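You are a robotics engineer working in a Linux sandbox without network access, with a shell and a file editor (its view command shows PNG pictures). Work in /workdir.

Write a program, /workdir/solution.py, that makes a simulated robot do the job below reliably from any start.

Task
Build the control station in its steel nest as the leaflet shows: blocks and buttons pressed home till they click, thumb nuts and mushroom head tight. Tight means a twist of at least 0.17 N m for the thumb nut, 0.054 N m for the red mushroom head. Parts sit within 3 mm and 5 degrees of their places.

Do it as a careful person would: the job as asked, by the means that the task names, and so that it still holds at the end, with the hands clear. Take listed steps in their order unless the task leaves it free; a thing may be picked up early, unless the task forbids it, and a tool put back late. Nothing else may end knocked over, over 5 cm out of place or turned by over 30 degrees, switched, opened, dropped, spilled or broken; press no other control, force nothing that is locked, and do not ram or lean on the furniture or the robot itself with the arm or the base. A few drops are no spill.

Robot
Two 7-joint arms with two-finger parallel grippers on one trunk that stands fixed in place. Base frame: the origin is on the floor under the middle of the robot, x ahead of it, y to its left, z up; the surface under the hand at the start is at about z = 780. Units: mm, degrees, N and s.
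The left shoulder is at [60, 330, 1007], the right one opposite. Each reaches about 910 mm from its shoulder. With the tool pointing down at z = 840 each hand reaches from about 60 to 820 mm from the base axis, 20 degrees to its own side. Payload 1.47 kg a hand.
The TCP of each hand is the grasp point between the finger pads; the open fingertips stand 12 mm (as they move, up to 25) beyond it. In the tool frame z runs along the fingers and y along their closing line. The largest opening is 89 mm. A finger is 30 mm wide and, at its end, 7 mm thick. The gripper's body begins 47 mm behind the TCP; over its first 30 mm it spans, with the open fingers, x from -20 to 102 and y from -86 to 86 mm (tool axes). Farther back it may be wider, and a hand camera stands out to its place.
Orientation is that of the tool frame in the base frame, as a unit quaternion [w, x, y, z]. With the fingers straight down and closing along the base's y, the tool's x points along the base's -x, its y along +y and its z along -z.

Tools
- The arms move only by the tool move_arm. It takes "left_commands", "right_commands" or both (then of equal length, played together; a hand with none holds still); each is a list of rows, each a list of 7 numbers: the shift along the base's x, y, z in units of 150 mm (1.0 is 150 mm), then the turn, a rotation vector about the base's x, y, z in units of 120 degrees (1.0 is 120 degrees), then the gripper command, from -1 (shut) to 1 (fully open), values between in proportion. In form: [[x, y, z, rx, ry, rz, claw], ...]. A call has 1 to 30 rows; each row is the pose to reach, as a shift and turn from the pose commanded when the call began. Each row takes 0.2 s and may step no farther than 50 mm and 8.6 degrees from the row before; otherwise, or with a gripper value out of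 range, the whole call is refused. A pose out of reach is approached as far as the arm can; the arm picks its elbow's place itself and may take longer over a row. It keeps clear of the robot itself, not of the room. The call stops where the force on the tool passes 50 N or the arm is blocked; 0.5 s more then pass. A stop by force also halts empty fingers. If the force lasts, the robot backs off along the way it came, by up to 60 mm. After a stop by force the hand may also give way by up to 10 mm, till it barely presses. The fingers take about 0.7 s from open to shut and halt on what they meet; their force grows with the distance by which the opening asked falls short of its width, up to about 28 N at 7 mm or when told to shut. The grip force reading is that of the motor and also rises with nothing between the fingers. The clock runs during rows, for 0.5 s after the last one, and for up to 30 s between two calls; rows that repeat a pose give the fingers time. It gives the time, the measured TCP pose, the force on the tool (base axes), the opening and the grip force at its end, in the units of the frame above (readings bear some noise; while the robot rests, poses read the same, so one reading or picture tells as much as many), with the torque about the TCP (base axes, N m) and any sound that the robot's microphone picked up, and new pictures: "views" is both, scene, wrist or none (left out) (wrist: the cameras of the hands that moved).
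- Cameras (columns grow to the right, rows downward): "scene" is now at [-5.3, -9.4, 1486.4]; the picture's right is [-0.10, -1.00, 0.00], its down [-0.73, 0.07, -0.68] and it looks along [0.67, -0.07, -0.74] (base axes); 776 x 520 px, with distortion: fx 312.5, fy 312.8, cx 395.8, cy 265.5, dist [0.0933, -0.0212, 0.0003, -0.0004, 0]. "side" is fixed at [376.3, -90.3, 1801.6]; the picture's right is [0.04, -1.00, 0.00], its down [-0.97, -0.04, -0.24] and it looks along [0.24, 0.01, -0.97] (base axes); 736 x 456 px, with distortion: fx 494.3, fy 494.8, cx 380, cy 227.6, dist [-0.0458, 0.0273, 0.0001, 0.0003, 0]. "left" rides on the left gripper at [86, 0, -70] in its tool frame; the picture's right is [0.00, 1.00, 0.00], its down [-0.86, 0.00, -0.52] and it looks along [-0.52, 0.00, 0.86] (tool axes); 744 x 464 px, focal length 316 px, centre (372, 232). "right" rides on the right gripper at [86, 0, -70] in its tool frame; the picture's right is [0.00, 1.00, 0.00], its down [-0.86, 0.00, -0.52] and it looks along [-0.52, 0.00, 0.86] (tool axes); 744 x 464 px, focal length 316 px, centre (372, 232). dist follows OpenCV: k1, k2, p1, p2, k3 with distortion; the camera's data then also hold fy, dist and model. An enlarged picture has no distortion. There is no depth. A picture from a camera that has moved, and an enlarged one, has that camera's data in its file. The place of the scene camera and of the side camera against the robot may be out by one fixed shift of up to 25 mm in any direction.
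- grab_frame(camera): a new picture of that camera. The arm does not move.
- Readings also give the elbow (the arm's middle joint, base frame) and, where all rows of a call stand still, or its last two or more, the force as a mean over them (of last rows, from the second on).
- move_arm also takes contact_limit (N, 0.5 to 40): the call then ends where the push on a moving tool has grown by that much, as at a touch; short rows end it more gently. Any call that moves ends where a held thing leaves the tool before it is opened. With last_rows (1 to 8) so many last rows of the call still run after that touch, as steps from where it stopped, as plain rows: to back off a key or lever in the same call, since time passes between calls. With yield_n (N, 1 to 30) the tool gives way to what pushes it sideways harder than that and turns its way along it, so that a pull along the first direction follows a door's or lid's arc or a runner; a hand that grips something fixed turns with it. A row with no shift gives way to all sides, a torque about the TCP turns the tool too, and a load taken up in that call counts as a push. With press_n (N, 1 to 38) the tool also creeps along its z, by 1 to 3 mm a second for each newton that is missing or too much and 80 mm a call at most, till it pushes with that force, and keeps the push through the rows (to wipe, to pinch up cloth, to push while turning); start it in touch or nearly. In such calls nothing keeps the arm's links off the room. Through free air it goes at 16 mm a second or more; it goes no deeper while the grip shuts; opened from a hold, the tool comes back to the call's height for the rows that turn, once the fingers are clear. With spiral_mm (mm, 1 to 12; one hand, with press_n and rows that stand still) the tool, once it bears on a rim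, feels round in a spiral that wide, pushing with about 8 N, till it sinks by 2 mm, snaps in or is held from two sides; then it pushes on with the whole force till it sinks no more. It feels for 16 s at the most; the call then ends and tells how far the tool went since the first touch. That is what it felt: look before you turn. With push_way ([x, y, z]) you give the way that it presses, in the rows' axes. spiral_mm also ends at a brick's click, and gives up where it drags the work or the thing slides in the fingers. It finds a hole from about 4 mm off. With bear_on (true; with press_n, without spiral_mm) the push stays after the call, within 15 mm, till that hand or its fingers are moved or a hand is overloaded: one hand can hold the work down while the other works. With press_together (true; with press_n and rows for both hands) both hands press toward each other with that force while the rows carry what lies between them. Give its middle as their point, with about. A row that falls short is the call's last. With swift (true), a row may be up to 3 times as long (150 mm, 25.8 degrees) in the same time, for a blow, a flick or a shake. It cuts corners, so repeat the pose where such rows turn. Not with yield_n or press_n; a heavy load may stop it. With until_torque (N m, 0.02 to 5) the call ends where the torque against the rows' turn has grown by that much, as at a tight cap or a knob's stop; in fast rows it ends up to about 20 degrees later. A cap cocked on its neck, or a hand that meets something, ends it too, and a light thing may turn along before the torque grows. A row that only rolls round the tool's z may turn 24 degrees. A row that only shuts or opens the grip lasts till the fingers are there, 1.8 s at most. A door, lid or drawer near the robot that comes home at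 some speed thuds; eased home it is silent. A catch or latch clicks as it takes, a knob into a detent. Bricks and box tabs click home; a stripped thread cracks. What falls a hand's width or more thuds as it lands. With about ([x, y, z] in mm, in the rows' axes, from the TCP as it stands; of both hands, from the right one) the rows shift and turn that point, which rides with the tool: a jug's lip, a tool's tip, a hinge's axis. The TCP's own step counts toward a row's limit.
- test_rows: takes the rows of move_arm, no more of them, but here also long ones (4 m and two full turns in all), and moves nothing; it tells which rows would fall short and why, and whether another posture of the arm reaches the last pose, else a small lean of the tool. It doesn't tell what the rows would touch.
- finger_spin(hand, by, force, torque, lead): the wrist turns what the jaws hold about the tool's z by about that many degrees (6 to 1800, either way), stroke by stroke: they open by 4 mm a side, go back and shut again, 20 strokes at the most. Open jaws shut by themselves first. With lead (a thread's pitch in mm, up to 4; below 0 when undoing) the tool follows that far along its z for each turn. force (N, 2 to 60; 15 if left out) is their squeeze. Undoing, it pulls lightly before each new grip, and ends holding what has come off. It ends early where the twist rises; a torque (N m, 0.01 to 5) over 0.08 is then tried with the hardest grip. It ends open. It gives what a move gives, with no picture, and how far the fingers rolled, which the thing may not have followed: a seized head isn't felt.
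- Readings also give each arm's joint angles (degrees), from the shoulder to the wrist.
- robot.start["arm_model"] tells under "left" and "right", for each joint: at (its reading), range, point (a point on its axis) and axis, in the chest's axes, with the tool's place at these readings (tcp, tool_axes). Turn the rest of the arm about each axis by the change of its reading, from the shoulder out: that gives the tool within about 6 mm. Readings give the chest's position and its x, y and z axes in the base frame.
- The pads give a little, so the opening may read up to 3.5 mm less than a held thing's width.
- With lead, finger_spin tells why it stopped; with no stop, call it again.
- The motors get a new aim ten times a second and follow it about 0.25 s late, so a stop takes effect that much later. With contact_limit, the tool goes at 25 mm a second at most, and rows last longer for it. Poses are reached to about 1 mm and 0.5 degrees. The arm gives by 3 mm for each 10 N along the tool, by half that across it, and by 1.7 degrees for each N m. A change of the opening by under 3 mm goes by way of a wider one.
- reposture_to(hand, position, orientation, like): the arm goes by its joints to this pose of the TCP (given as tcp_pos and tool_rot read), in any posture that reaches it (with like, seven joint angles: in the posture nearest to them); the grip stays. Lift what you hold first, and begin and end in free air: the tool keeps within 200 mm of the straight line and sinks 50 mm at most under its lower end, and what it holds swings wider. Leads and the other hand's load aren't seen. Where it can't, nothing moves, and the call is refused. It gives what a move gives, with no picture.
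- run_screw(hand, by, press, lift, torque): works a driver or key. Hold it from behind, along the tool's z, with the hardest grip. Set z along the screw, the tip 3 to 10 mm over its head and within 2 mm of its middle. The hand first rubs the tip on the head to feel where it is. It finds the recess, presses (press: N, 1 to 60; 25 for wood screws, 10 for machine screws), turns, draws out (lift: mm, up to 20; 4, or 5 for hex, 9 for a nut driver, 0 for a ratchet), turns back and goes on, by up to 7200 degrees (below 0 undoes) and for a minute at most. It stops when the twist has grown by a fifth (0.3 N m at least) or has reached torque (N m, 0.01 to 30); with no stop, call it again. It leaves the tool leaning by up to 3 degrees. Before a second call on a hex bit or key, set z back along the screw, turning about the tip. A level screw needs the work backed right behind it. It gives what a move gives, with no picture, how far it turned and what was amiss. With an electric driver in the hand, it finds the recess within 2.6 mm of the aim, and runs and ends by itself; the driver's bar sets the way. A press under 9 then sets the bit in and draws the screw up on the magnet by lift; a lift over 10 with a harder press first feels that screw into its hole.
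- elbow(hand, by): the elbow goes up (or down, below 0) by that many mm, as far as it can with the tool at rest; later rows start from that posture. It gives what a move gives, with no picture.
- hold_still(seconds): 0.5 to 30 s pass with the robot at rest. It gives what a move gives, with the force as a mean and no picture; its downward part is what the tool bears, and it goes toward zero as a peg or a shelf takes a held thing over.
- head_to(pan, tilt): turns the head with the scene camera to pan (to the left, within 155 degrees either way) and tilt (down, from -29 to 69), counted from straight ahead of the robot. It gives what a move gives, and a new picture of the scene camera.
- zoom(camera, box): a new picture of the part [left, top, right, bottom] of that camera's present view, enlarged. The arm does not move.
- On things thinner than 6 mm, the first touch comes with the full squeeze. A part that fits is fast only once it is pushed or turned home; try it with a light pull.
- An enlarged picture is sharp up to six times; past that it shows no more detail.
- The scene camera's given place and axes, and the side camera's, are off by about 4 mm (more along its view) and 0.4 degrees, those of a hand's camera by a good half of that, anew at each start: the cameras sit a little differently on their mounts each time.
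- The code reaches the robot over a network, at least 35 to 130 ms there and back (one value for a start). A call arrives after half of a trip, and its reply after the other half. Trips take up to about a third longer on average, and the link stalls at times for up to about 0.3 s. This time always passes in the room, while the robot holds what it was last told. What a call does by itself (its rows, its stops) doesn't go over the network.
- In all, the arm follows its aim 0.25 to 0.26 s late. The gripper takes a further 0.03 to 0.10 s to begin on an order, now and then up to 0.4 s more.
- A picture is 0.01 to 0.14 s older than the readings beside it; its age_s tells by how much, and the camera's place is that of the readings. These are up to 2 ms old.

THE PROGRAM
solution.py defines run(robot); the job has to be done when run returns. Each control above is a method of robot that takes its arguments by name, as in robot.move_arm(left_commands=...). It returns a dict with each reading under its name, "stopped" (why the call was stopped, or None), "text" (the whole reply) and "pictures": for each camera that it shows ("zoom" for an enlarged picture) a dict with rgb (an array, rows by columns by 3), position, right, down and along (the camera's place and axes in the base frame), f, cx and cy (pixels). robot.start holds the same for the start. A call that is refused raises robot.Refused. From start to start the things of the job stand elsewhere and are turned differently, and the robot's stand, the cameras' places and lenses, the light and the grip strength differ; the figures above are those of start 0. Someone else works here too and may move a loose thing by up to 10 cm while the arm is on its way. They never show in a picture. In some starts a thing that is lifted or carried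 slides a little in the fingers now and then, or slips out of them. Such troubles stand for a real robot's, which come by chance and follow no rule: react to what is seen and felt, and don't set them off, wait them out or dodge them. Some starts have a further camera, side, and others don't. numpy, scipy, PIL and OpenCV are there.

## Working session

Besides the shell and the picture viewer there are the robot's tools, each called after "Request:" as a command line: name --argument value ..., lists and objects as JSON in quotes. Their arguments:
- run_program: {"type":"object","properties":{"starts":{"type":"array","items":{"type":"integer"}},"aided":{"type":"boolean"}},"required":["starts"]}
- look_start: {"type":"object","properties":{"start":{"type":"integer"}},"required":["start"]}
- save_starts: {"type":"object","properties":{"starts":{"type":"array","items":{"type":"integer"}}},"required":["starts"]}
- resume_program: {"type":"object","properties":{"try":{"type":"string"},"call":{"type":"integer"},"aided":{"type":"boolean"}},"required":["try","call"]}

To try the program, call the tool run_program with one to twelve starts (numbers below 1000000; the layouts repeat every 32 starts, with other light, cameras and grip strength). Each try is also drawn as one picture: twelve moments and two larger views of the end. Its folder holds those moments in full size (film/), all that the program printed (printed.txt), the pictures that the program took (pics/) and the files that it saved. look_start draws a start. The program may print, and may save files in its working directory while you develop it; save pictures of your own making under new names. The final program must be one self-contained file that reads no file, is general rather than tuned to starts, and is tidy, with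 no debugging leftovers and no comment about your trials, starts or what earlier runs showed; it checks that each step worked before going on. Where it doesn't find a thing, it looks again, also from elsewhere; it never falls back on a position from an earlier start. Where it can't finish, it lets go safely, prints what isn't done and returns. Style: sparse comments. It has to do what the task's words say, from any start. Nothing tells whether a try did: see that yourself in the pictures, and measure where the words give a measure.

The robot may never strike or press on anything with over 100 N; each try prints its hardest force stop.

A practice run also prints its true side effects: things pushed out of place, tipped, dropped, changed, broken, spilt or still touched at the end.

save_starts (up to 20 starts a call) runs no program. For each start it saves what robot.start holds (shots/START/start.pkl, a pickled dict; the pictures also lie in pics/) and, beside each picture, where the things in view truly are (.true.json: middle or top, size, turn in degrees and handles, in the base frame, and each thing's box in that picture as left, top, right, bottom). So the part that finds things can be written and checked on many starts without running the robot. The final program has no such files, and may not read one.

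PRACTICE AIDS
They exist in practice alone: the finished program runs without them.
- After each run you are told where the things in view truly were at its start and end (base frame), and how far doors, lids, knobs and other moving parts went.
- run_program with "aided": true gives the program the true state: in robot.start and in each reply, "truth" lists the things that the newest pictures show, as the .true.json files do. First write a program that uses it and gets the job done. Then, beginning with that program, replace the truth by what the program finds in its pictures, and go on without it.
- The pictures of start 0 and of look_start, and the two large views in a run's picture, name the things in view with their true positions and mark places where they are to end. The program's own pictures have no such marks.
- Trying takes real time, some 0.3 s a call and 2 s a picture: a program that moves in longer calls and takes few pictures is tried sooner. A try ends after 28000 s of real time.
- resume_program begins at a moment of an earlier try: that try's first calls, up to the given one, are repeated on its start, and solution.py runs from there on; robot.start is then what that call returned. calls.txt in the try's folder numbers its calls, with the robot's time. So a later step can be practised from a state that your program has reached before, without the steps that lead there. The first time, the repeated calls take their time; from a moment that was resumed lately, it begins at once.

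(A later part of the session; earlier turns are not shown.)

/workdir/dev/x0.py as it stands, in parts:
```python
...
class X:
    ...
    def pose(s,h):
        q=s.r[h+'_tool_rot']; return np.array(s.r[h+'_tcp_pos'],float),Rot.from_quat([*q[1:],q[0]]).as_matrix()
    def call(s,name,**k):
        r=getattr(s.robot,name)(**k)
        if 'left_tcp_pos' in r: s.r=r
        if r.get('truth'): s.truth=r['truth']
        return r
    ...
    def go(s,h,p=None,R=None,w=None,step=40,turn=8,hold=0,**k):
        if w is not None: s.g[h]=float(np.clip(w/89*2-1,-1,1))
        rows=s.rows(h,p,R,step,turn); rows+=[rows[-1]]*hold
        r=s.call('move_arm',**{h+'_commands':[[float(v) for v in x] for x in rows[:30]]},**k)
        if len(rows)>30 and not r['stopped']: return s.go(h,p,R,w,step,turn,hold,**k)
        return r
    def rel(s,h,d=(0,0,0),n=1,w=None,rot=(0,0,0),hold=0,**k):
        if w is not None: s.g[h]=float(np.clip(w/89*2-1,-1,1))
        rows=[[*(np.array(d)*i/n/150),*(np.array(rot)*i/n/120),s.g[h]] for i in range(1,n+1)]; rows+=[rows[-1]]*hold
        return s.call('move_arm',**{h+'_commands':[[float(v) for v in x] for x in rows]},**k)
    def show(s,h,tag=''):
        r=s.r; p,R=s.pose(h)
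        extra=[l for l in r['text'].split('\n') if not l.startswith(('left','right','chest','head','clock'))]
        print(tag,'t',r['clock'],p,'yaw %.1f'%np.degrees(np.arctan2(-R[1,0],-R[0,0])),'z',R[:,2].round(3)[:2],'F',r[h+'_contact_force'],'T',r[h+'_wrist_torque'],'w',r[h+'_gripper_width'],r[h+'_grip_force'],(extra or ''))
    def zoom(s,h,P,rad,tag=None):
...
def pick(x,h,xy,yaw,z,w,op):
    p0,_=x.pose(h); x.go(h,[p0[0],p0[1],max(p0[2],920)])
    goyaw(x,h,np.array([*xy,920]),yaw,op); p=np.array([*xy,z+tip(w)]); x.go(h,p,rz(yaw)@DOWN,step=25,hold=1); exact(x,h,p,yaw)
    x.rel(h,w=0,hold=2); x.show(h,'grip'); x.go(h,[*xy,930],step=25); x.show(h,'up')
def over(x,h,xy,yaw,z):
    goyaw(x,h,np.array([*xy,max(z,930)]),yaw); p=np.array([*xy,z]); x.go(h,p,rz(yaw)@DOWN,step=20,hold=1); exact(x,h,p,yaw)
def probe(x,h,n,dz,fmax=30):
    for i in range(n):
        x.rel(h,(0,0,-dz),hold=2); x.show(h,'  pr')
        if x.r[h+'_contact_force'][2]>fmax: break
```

Request:
run_program --starts '[0,1,5,8,11,14]' --aided true

```text
start 0: the program ran to its end; ended at 88 s after 82 calls; force stops 0; side effects: none; picture: runs/011_start0/film.png
truly, at the start (base frame, mm): steel nest middle [690.0, -20.0, 789.0], turned -91.0 degrees; station box middle [578.0, 258.0, 817.0], turned -86.0 degrees; cable gland middle [734.0, 328.0, 794.0], turned -86.0 degrees; cable gland middle [543.0, -26.0, 790.0], turned 5.0 degrees; station cover middle [668.0, 264.0, 795.0], turned -86.0 degrees; green contact block middle [624.0, -319.0, 801.0], turned -85.0 degrees; blue lamp block middle [736.0, -412.0, 801.0], turned -179.0 degrees; red contact block middle [692.0, -241.0, 801.0], turned 78.0 degrees; thumb nut middle [680.0, -181.0, 792.0], turned 32.0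 degrees; thumb nut middle [554.0, -70.0, 788.0], turned -83.0 degrees; green run button middle [563.0, -413.0, 797.0], turned 159.0 degrees; blue pilot lens middle [832.0, -234.0, 794.0], turned 57.0 degrees; stop actuator middle [749.0, -210.0, 803.0], turned -109.0 degrees; red mushroom head middle [731.0, -358.0, 795.0], turned 179.0 degrees; button tray middle [658.0, -305.0, 787.0], turned -90.0 degrees; orange wooden block middle [535.0, -520.0, 802.0], turned -14.0 degrees
truly, at the end (base frame, mm): steel nest middle [690.0, -20.0, 789.0], turned -91.0 degrees; station box middle [578.0, 258.0, 817.0], turned -86.0 degrees; cable gland middle [734.0, 328.0, 794.0], turned -86.0 degrees; cable gland middle [543.0, -26.0, 790.0], turned 5.0 degrees; station cover middle [668.0, 264.0, 795.0], turned -86.0 degrees; green contact block middle [624.0, -319.0, 801.0], turned -85.0 degrees; blue lamp block middle [736.0, -412.0, 801.0], turned -179.0 degrees; red contact block middle [692.0, -241.0, 801.0], turned 78.0 degrees; thumb nut middle [680.0, -181.0, 792.0], turned 32.0 degrees; thumb nut middle [554.0, -70.0, 788.0], turned -83.0 degrees; green run button middle [563.0, -413.0, 797.0], turned 159.0 degrees; blue pilot lens middle [832.0, -234.0, 794.0], turned 57.0 degrees; stop actuator middle [749.0, -210.0, 803.0], turned -109.0 degrees; red mushroom head middle [731.0, -358.0, 795.0], turned 179.0 degrees; orange wooden block middle [535.0, -520.0, 802.0], turned -14.0 degrees; yellow wooden block middle [525.0, -589.0, 802.0], turned -3.0 degrees
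left [-20.7, -36.9, 0.2, 129.2, 0.2, 87.6, 69.1] (np.float64(391.4186310510771), np.float64(69.2249763097034)) 89.3
right [-19.7, -36.8, -0.3, 129.1, -0.3, 87.7, 70.2] (np.float64(391.9737970125598), np.float64(-70.05509840875648)) 89.1
[-18.1, 16.0, 3.1, 74.9, -0.9, 89.4, 75.0] [584.  74.]
[-5.5, -1.1, 9.1, 96.1, 0.2, 84.8, 93.7] [522.  94.]
[6.6, 15.9, 18.6, 75.9, -5.0, 88.9, 114.8] [582. 112.]
[-16.5, 2.0, 38.9, 93.4, -1.1, 85.0, -67.3] [531. -68.]
[-23.9, 12.2, 25.5, 81.4, -5.1, 87.6, -88.7] [567. -92.]
[[1.7, 0.7, 0.5, 0.4, 0.6, 0.7, 0.8, 0.5, 0.4, 0.6], [0.9, 1.2, 0.9, 1.5, 0.8, 0.9, 0.4, 1.7, 1.3, 1.0]]
[-17.2, 16.0, 1.8, 74.7, -0.6, 89.3, 74.6] [584. -74.]
[-4.4, -1.1, 8.1, 96.3, 0.1, 84.7, 93.6] [522. -94.]
[7.3, 15.8, 17.6, 76.0, -4.7, 89.0, 114.3] [ 581. -111.]
[-15.4, 1.8, 38.0, 93.4, -1.1, 85.1, -67.3] [531.  68.]
[-26.9, 12.8, 29.5, 81.0, -6.4, 87.9, -87.8] [568.  92.]
[[3.4, 2.5, 2.5, 2.2, 2.6, 2.5, 2.1, 2.5, 2.4, 2.4], [1.9, 0.6, 2.4, 1.2, 1.9, 0.5, 0.9, 0.6, 0.8, 0.9]]
real 152.1499400138855

start 1: the program ran to its end; ended at 93 s after 82 calls; force stops 0; side effects: none; picture: runs/011_start1/film.png
truly, at the start (base frame, mm): steel nest middle [572.0, 29.0, 789.0], turned -88.0 degrees; station box middle [490.0, 315.0, 817.0], turned -90.0 degrees; cable gland middle [562.0, 439.0, 794.0], turned -11.0 degrees; cable gland middle [724.0, 200.0, 790.0], turned -2.0 degrees; station cover middle [580.0, 315.0, 795.0], turned -90.0 degrees; green contact block middle [468.0, -43.0, 797.0], turned 162.0 degrees; blue lamp block middle [536.0, -375.0, 801.0], turned -11.0 degrees; red contact block middle [747.0, -40.0, 797.0], turned 133.0 degrees; thumb nut middle [473.0, 11.0, 788.0], turned 26.0 degrees; thumb nut middle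 [730.0, -190.0, 788.0], turned 46.0 degrees; green run button middle [512.0, -202.0, 797.0], turned 0.0 degrees; blue pilot lens middle [695.0, -132.0, 794.0], turned 98.0 degrees; stop actuator middle [655.0, -277.0, 803.0], turned -9.0 degrees; red mushroom head middle [621.0, -373.0, 796.0], turned -123.0 degrees; housing tray middle [558.0, 315.0, 787.0], turned -90.0 degrees; button tray middle [558.0, -255.0, 787.0], turned -90.0 degrees
truly, at the end (base frame, mm): steel nest middle [572.0, 29.0, 789.0], turned -88.0 degrees; station box middle [490.0, 315.0, 817.0], turned -90.0 degrees; cable gland middle [562.0, 439.0, 794.0], turned -11.0 degrees; cable gland middle [724.0, 200.0, 790.0], turned -2.0 degrees; station cover middle [580.0, 315.0, 795.0], turned -90.0 degrees; green contact block middle [468.0, -43.0, 797.0], turned 162.0 degrees; blue lamp block middle [536.0, -375.0, 801.0], turned -11.0 degrees; red contact block middle [747.0, -40.0, 797.0], turned 133.0 degrees; thumb nut middle [473.0, 11.0, 788.0], turned 26.0 degrees; thumb nut middle [730.0, -190.0, 788.0], turned 46.0 degrees; green run button middle [512.0, -202.0, 797.0], turned 0.0 degrees; blue pilot lens middle [695.0, -132.0, 794.0], turned 98.0 degrees; stop actuator middle [655.0, -277.0, 803.0], turned -9.0 degrees; red mushroom head middle [621.0, -373.0, 796.0], turned -123.0 degrees; orange wooden block middle [427.0, -475.0, 802.0], turned -3.0 degrees; yellow wooden block middle [430.0, -545.0, 802.0], turned 8.0 degrees
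left [-19.5, -37.0, -0.5, 129.2, -0.4, 87.7, 70.2] (np.float64(391.88366161484623), np.float64(69.73818336621588)) 88.9
right [-19.9, -36.9, -0.4, 129.2, 0.0, 87.6, 69.6] (np.float64(391.768947912382), np.float64(-69.41006734014026)) 88.9
[-17.1, 15.9, 1.6, 75.1, -0.3, 89.1, 74.4] [583.  74.]
[-4.3, -1.2, 7.8, 96.4, 0.3, 84.7, 93.6] [521.  94.]
[7.5, 16.0, 17.4, 75.8, -4.6, 89.0, 114.3] [581. 111.]
[-15.7, 1.9, 38.1, 93.5, -1.1, 84.8, -67.6] [530. -69.]
[-23.2, 12.6, 24.9, 80.7, -5.1, 88.0, -88.7] [568. -92.]
[[0.4, 0.4, 0.4, 0.8, 0.4, 0.6, 0.9, 0.9, 0.9, 0.3], [0.5, 1.3, 1.0, 0.7, 1.4, 1.2, 0.6, 1.6, 2.0, 1.0]]
[-17.3, 16.1, 2.0, 74.6, -0.8, 89.5, 74.9] [585. -75.]
[-4.6, -0.7, 8.2, 95.8, 0.1, 85.1, 93.8] [523. -94.]
[7.2, 15.8, 17.7, 75.9, -4.7, 89.2, 114.5] [ 581. -111.]
[-15.9, 2.2, 38.6, 93.2, -1.3, 85.1, -67.2] [531.  68.]
[-23.5, 12.2, 25.1, 81.2, -5.1, 87.7, -88.6] [567.  92.]
[[2.3, 2.9, 2.4, 2.7, 2.1, 2.4, 2.1, 2.5, 2.4, 1.9], [0.5, 0.4, 0.2, 1.6, 1.2, 1.2, 0.5, 1.4, 1.1, 0.7]]
real 164.9958198070526

start 5: the program ran to its end; ended at 82 s after 82 calls; force stops 0; side effects: none; picture: runs/011_start5/film.png
truly, at the start (base frame, mm): steel nest middle [650.0, -30.0, 789.0], turned -89.0 degrees; station box middle [524.0, 261.0, 817.0], turned -85.0 degrees; cable gland middle [685.0, 159.0, 794.0], turned -135.0 degrees; cable gland middle [786.0, 257.0, 790.0], turned -57.0 degrees; station cover middle [614.0, 268.0, 795.0], turned -85.0 degrees; green contact block middle [539.0, 7.0, 797.0], turned 141.0 degrees; blue lamp block middle [566.0, -416.0, 801.0], turned -115.0 degrees; red contact block middle [648.0, -220.0, 801.0], turned -11.0 degrees; thumb nut middle [514.0, -80.0, 788.0], turned 160.0 degrees; thumb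 nut middle [474.0, -316.0, 788.0], turned 88.0 degrees; green run button middle [516.0, -423.0, 797.0], turned 18.0 degrees; blue pilot lens middle [782.0, -93.0, 794.0], turned -177.0 degrees; stop actuator middle [771.0, -240.0, 799.0], turned 44.0 degrees; red mushroom head middle [707.0, -279.0, 796.0], turned 137.0 degrees; orange wooden block middle [492.0, -546.0, 802.0], turned -6.0 degrees; button tray middle [608.0, -305.0, 787.0], turned -90.0 degrees
truly, at the end (base frame, mm): steel nest middle [650.0, -30.0, 789.0], turned -89.0 degrees; station box middle [524.0, 261.0, 817.0], turned -85.0 degrees; cable gland middle [685.0, 159.0, 794.0], turned -135.0 degrees; cable gland middle [786.0, 257.0, 790.0], turned -57.0 degrees; station cover middle [614.0, 268.0, 795.0], turned -85.0 degrees; green contact block middle [539.0, 7.0, 797.0], turned 141.0 degrees; blue lamp block middle [566.0, -416.0, 801.0], turned -115.0 degrees; red contact block middle [648.0, -220.0, 801.0], turned -11.0 degrees; thumb nut middle [514.0, -80.0, 788.0], turned 160.0 degrees; thumb nut middle [474.0, -316.0, 788.0], turned 88.0 degrees; green run button middle [516.0, -423.0, 797.0], turned 18.0 degrees; blue pilot lens middle [782.0, -93.0, 794.0], turned -177.0 degrees; stop actuator middle [771.0, -240.0, 799.0], turned 44.0 degrees; red mushroom head middle [707.0, -279.0, 796.0], turned 137.0 degrees; orange wooden block middle [492.0, -546.0, 802.0], turned -6.0 degrees; yellow wooden block middle [492.0, -616.0, 802.0], turned 5.0 degrees
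left [-20.6, -36.6, 0.1, 129.0, 0.2, 87.8, 69.2] (np.float64(392.942649648863), np.float64(69.27189254497105)) 88.7
right [-20.6, -36.7, 0.2, 129.1, 0.0, 87.8, 69.5] (np.float64(392.2694277913354), np.float64(-69.62977227768225)) 88.6
[-18.0, 16.0, 2.8, 74.9, -0.9, 88.9, 75.0] [583.  74.]
[-5.5, -1.2, 8.7, 96.8, 0.5, 84.4, 93.4] [520.  94.]
[6.7, 16.1, 18.4, 75.7, -5.0, 89.2, 114.6] [582. 112.]
[-17.0, 2.3, 39.9, 93.0, -1.5, 85.1, -67.0] [532. -68.]
[-24.2, 12.5, 26.4, 81.0, -5.9, 87.9, -88.2] [568. -92.]
[[0.7, 0.8, 0.3, 0.8, 0.6, 0.6, 0.4, 0.4, 0.3, 0.8], [1.5, 1.1, 3.3, 2.5, 1.1, 1.0, 1.3, 1.2, 3.5, 1.2]]
[-17.9, 15.6, 2.8, 75.8, -0.8, 88.5, 74.8] [581. -74.]
[-5.3, -1.1, 9.1, 96.3, 0.3, 84.6, 94.0] [522. -94.]
[6.8, 16.3, 18.6, 75.0, -5.1, 89.7, 114.8] [ 583. -111.]
[-16.7, 2.3, 39.4, 93.1, -1.7, 85.2, -67.0] [531.  68.]
[-24.2, 12.4, 26.0, 80.9, -5.4, 88.1, -88.4] [568.  92.]
[[1.9, 1.8, 2.0, 1.4, 1.9, 2.3, 2.1, 1.9, 2.1, 2.2], [3.7, 2.6, 2.9, 3.4, 3.9, 2.0, 1.3, 1.8, 0.5, 1.2]]
real 151.26410460472107

start 8: the program ran to its end; ended at 84 s after 82 calls; force stops 0; side effects: none; picture: runs/011_start8/film.png
truly, at the start (base frame, mm): steel nest middle [555.0, 143.0, 789.0], turned -16.0 degrees; station box middle [490.0, 465.0, 817.0], turned -90.0 degrees; cable gland middle [650.0, 525.0, 794.0], turned -90.0 degrees; cable gland middle [764.0, 428.0, 790.0], turned -2.0 degrees; station cover middle [580.0, 465.0, 795.0], turned -90.0 degrees; green contact block middle [426.0, 26.0, 797.0], turned 95.0 degrees; blue lamp block middle [606.0, -43.0, 801.0], turned -11.0 degrees; red contact block middle [742.0, 33.0, 797.0], turned 165.0 degrees; thumb nut middle [516.0, 277.0, 788.0], turned 108.0 degrees; thumb nut middle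 [741.0, -19.0, 788.0], turned -62.0 degrees; green run button middle [539.0, -222.0, 797.0], turned 104.0 degrees; blue pilot lens middle [558.0, -105.0, 798.0], turned 0.0 degrees; stop actuator middle [658.0, -84.0, 803.0], turned -37.0 degrees; red mushroom head middle [489.0, -30.0, 795.0], turned 11.0 degrees; button tray middle [558.0, -105.0, 787.0], turned -90.0 degrees; orange wooden block middle [452.0, -329.0, 802.0], turned -7.0 degrees
truly, at the end (base frame, mm): steel nest middle [555.0, 143.0, 789.0], turned -16.0 degrees; station box middle [490.0, 465.0, 817.0], turned -90.0 degrees; cable gland middle [650.0, 525.0, 794.0], turned -90.0 degrees; cable gland middle [764.0, 428.0, 790.0], turned -2.0 degrees; station cover middle [580.0, 465.0, 795.0], turned -90.0 degrees; green contact block middle [426.0, 26.0, 797.0], turned 95.0 degrees; blue lamp block middle [606.0, -43.0, 801.0], turned -11.0 degrees; red contact block middle [742.0, 33.0, 797.0], turned 165.0 degrees; thumb nut middle [516.0, 277.0, 788.0], turned 108.0 degrees; thumb nut middle [741.0, -19.0, 788.0], turned -62.0 degrees; green run button middle [539.0, -222.0, 797.0], turned 104.0 degrees; blue pilot lens middle [558.0, -105.0, 798.0], turned 0.0 degrees; stop actuator middle [658.0, -84.0, 803.0], turned -37.0 degrees; red mushroom head middle [489.0, -30.0, 795.0], turned 11.0 degrees; yellow wooden block middle [450.0, -399.0, 802.0], turned 4.0 degrees; orange wooden block middle [452.0, -329.0, 802.0], turned -7.0 degrees
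truly, parts that move: rear probe pin slides from 0 (shut) to 2 (open) mm: -0 at the start, -0 to -0 on the way, -0 at the end
left [-19.3, -37.0, -0.8, 129.3, -0.4, 87.5, 70.0] (np.float64(391.3444214970154), np.float64(69.44841468356186)) 88.6
right [-21.3, -36.8, 0.7, 129.1, 0.4, 87.7, 69.1] (np.float64(392.4930099943915), np.float64(-69.48920431990447)) 88.7
[-16.8, 15.8, 1.3, 75.1, -0.3, 89.2, 74.8] [583.  75.]
[-4.1, -1.0, 7.7, 96.2, 0.0, 84.9, 93.8] [522.  94.]
[7.7, 16.4, 17.2, 75.0, -4.8, 89.4, 114.4] [584. 112.]
[-15.1, 1.8, 37.7, 93.5, -1.2, 85.0, -67.3] [530. -68.]
[-27.5, 12.8, 30.0, 81.1, -6.3, 87.9, -87.8] [567. -92.]
[[0.6, 0.4, 0.5, 0.9, 0.9, 1.1, 0.2, 0.3, 0.3, 0.6], [2.0, 1.5, 2.5, 0.5, 1.0, 1.7, 1.2, 0.8, 1.6, 1.2]]
[-18.7, 16.4, 3.5, 74.2, -0.9, 89.5, 74.6] [585. -74.]
[-6.0, -1.3, 9.5, 96.7, 0.3, 84.6, 93.3] [521. -94.]
[6.2, 16.0, 19.1, 75.9, -5.0, 89.1, 114.5] [ 581. -111.]
[-16.3, 2.1, 38.8, 93.3, -1.1, 85.1, -67.1] [531.  68.]
[-23.7, 12.6, 25.6, 80.8, -5.4, 88.0, -88.4] [569.  92.]
[[1.4, 1.5, 1.4, 1.3, 1.8, 1.8, 1.8, 1.7, 1.9, 1.7], [0.6, 1.2, 1.1, 0.9, 1.7, 1.5, 0.8, 1.2, 1.3, 0.7]]
real 151.68492245674133

start 11: the program ran to its end; ended at 88 s after 82 calls; force stops 0; side effects: none; picture: runs/011_start11/film.png
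truly, at the start (base frame, mm): steel nest middle [434.0, 127.0, 789.0], turned 66.0 degrees; station box middle [490.0, 415.0, 817.0], turned -90.0 degrees; cable gland middle [653.0, 407.0, 794.0], turned 2.0 degrees; cable gland middle [743.0, 40.0, 790.0], turned 38.0 degrees; station cover middle [580.0, 415.0, 795.0], turned -90.0 degrees; green contact block middle [509.0, -109.0, 801.0], turned 161.0 degrees; blue lamp block middle [640.0, -90.0, 801.0], turned -68.0 degrees; red contact block middle [659.0, 96.0, 797.0], turned -144.0 degrees; thumb nut middle [601.0, 221.0, 788.0], turned 60.0 degrees; thumb nut middle [648.0, 152.0, 788.0], turned 124.0 degrees; green run button middle [558.0, -240.0, 797.0], turned 0.0 degrees; blue pilot lens middle [662.0, 36.0, 794.0], turned 76.0 degrees; stop actuator middle [585.0, 59.0, 799.0], turned 76.0 degrees; red mushroom head middle [465.0, -185.0, 795.0], turned 117.0 degrees; button tray middle [558.0, -155.0, 787.0], turned -90.0 degrees; orange wooden block middle [478.0, -375.0, 802.0], turned -8.0 degrees
truly, at the end (base frame, mm): steel nest middle [434.0, 127.0, 789.0], turned 66.0 degrees; station box middle [490.0, 415.0, 817.0], turned -90.0 degrees; cable gland middle [653.0, 407.0, 794.0], turned 2.0 degrees; cable gland middle [743.0, 40.0, 790.0], turned 38.0 degrees; station cover middle [580.0, 415.0, 795.0], turned -90.0 degrees; green contact block middle [509.0, -109.0, 801.0], turned 161.0 degrees; blue lamp block middle [640.0, -90.0, 801.0], turned -68.0 degrees; red contact block middle [659.0, 96.0, 797.0], turned -144.0 degrees; thumb nut middle [601.0, 221.0, 788.0], turned 60.0 degrees; thumb nut middle [648.0, 152.0, 788.0], turned 124.0 degrees; green run button middle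 [558.0, -240.0, 797.0], turned 0.0 degrees; blue pilot lens middle [662.0, 36.0, 794.0], turned 76.0 degrees; stop actuator middle [585.0, 59.0, 799.0], turned 76.0 degrees; red mushroom head middle [465.0, -185.0, 795.0], turned 117.0 degrees; yellow wooden block middle [475.0, -444.0, 802.0], turned 3.0 degrees; orange wooden block middle [478.0, -375.0, 802.0], turned -8.0 degrees
left [-20.2, -36.7, 0.0, 129.1, -0.2, 87.7, 69.8] (np.float64(392.51226491665847), np.float64(69.73889091136434)) 88.9
right [-20.4, -36.8, -0.1, 129.2, 0.2, 87.7, 69.5] (np.float64(391.85937123627696), np.float64(-69.48758487572987)) 88.8
[-17.4, 16.1, 2.2, 74.8, -0.7, 89.0, 74.8] [584.  74.]
[-4.7, -1.5, 8.4, 96.8, 0.5, 84.6, 93.7] [520.  94.]
[7.0, 15.9, 17.9, 76.0, -4.9, 89.2, 114.4] [581. 111.]
[-15.4, 1.9, 38.0, 93.6, -1.1, 84.8, -67.2] [530. -68.]
[-23.0, 12.5, 24.8, 80.6, -5.1, 88.1, -88.5] [569. -92.]
[[1.1, 0.7, 0.7, 0.8, 0.7, 1.2, 0.6, 0.3, 0.5, 1.7], [2.4, 1.2, 3.4, 3.5, 5.3, 2.3, 0.6, 1.4, 4.4, 1.6]]
[-17.8, 15.7, 2.5, 75.4, -0.8, 89.0, 74.7] [583. -74.]
[-5.2, -0.4, 8.7, 95.1, 0.2, 85.2, 93.5] [525. -94.]
[7.2, 16.4, 18.1, 74.7, -5.3, 90.0, 114.6] [ 584. -111.]
[-14.8, 2.7, 38.0, 92.4, -1.9, 85.3, -66.4] [534.  68.]
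[-22.9, 12.7, 24.3, 80.9, -4.9, 87.9, -88.9] [568.  92.]
[[1.8, 2.0, 2.2, 1.5, 2.5, 2.2, 2.6, 2.2, 2.5, 3.0], [3.9, 1.5, 6.4, 4.4, 7.1, 1.8, 0.5, 3.3, 3.8, 2.6]]
real 149.18687868118286

start 14: the program ran to its end; ended at 83 s after 82 calls; force stops 0; side effects: none; picture: runs/011_start14/film.png
truly, at the start (base frame, mm): steel nest middle [563.0, 130.0, 789.0], turned -90.0 degrees; station box middle [490.0, 415.0, 817.0], turned -90.0 degrees; cable gland middle [649.0, 422.0, 794.0], turned -139.0 degrees; cable gland middle [429.0, 239.0, 790.0], turned 50.0 degrees; station cover middle [580.0, 415.0, 795.0], turned -90.0 degrees; green contact block middle [414.0, -122.0, 797.0], turned 20.0 degrees; blue lamp block middle [571.0, -121.0, 801.0], turned -133.0 degrees; red contact block middle [484.0, -107.0, 801.0], turned -157.0 degrees; thumb nut middle [461.0, 96.0, 788.0], turned 124.0 degrees; thumb nut middle [665.0, 214.0, 788.0], turned -101.0 degrees; green run button middle [617.0, -223.0, 797.0], turned 100.0 degrees; blue pilot lens middle [646.0, 122.0, 794.0], turned 148.0 degrees; stop actuator middle [696.0, 138.0, 799.0], turned -93.0 degrees; red mushroom head middle [656.0, -152.0, 796.0], turned 54.0 degrees; button tray middle [558.0, -155.0, 787.0], turned -90.0 degrees; orange wooden block middle [441.0, -387.0, 802.0], turned -11.0 degrees
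truly, at the end (base frame, mm): steel nest middle [563.0, 130.0, 789.0], turned -90.0 degrees; station box middle [490.0, 415.0, 817.0], turned -90.0 degrees; cable gland middle [649.0, 422.0, 794.0], turned -139.0 degrees; cable gland middle [429.0, 239.0, 790.0], turned 50.0 degrees; station cover middle [580.0, 415.0, 795.0], turned -90.0 degrees; green contact block middle [414.0, -122.0, 797.0], turned 20.0 degrees; blue lamp block middle [571.0, -121.0, 801.0], turned -133.0 degrees; red contact block middle [484.0, -107.0, 801.0], turned -157.0 degrees; thumb nut middle [461.0, 96.0, 788.0], turned 124.0 degrees; thumb nut middle [665.0, 214.0, 788.0], turned -101.0 degrees; green run button middle [617.0, -223.0, 797.0], turned 100.0 degrees; blue pilot lens middle [646.0, 122.0, 794.0], turned 148.0 degrees; stop actuator middle [696.0, 138.0, 799.0], turned -93.0 degrees; red mushroom head middle [656.0, -152.0, 796.0], turned 54.0 degrees; yellow wooden block middle [434.0, -457.0, 802.0], turned 0.0 degrees; orange wooden block middle [441.0, -387.0, 802.0], turned -11.0 degrees
left [-20.3, -36.9, 0.0, 129.2, 0.1, 87.7, 69.6] (np.float64(391.689930348451), np.float64(69.53418475392101)) 88.8
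right [-20.3, -36.9, -0.1, 129.2, 0.1, 87.6, 69.4] (np.float64(391.3525821648277), np.float64(-69.33383752502074)) 88.6
[-17.8, 16.2, 2.6, 74.9, -0.5, 89.0, 74.6] [583.  74.]
[-5.2, -1.1, 8.6, 96.5, 0.3, 84.4, 93.3] [520.  93.]
[6.8, 16.4, 18.2, 75.2, -5.0, 89.3, 114.6] [582. 111.]
[-16.4, 1.4, 38.8, 94.2, -0.8, 84.5, -67.3] [528. -68.]
[-23.6, 12.3, 25.3, 81.5, -5.2, 87.3, -88.5] [566. -92.]
[[0.5, 0.6, 0.4, 0.7, 0.9, 0.5, 0.7, 0.9, 0.4, 0.4], [3.8, 2.6, 1.5, 1.9, 2.2, 2.4, 2.3, 2.2, 2.3, 2.3]]
[-17.7, 15.9, 2.5, 74.9, -0.9, 89.4, 74.5] [584. -74.]
[-5.0, -0.9, 8.7, 96.1, 0.2, 84.9, 93.5] [522. -94.]
[7.0, 15.3, 18.3, 76.8, -4.8, 88.4, 115.0] [ 579. -112.]
[-16.4, 2.0, 39.4, 93.2, -1.3, 85.2, -66.8] [531.  68.]
[-24.1, 12.1, 25.8, 81.7, -5.3, 87.4, -88.5] [565.  92.]
[[2.1, 2.7, 2.5, 2.6, 2.6, 2.8, 2.8, 2.8, 2.7, 3.4], [0.8, 1.1, 1.7, 1.1, 3.4, 2.9, 1.1, 2.3, 2.0, 2.3]]
real 156.19518375396729
```

```bash
cd /workdir; tail -qn1 runs/01[1-9]*/printed.txt; ls runs
```

```text
real 152.1499400138855
real 164.9958198070526
real 149.18687868118286
real 156.19518375396729
real 151.26410460472107
real 151.68492245674133
002_start0
003_start0
004_start15
005_start15
006_start15
007_start15
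008_start15
009_start15
010_start3
011_start0
011_start1
011_start11
011_start14
011_start5
011_start8
```

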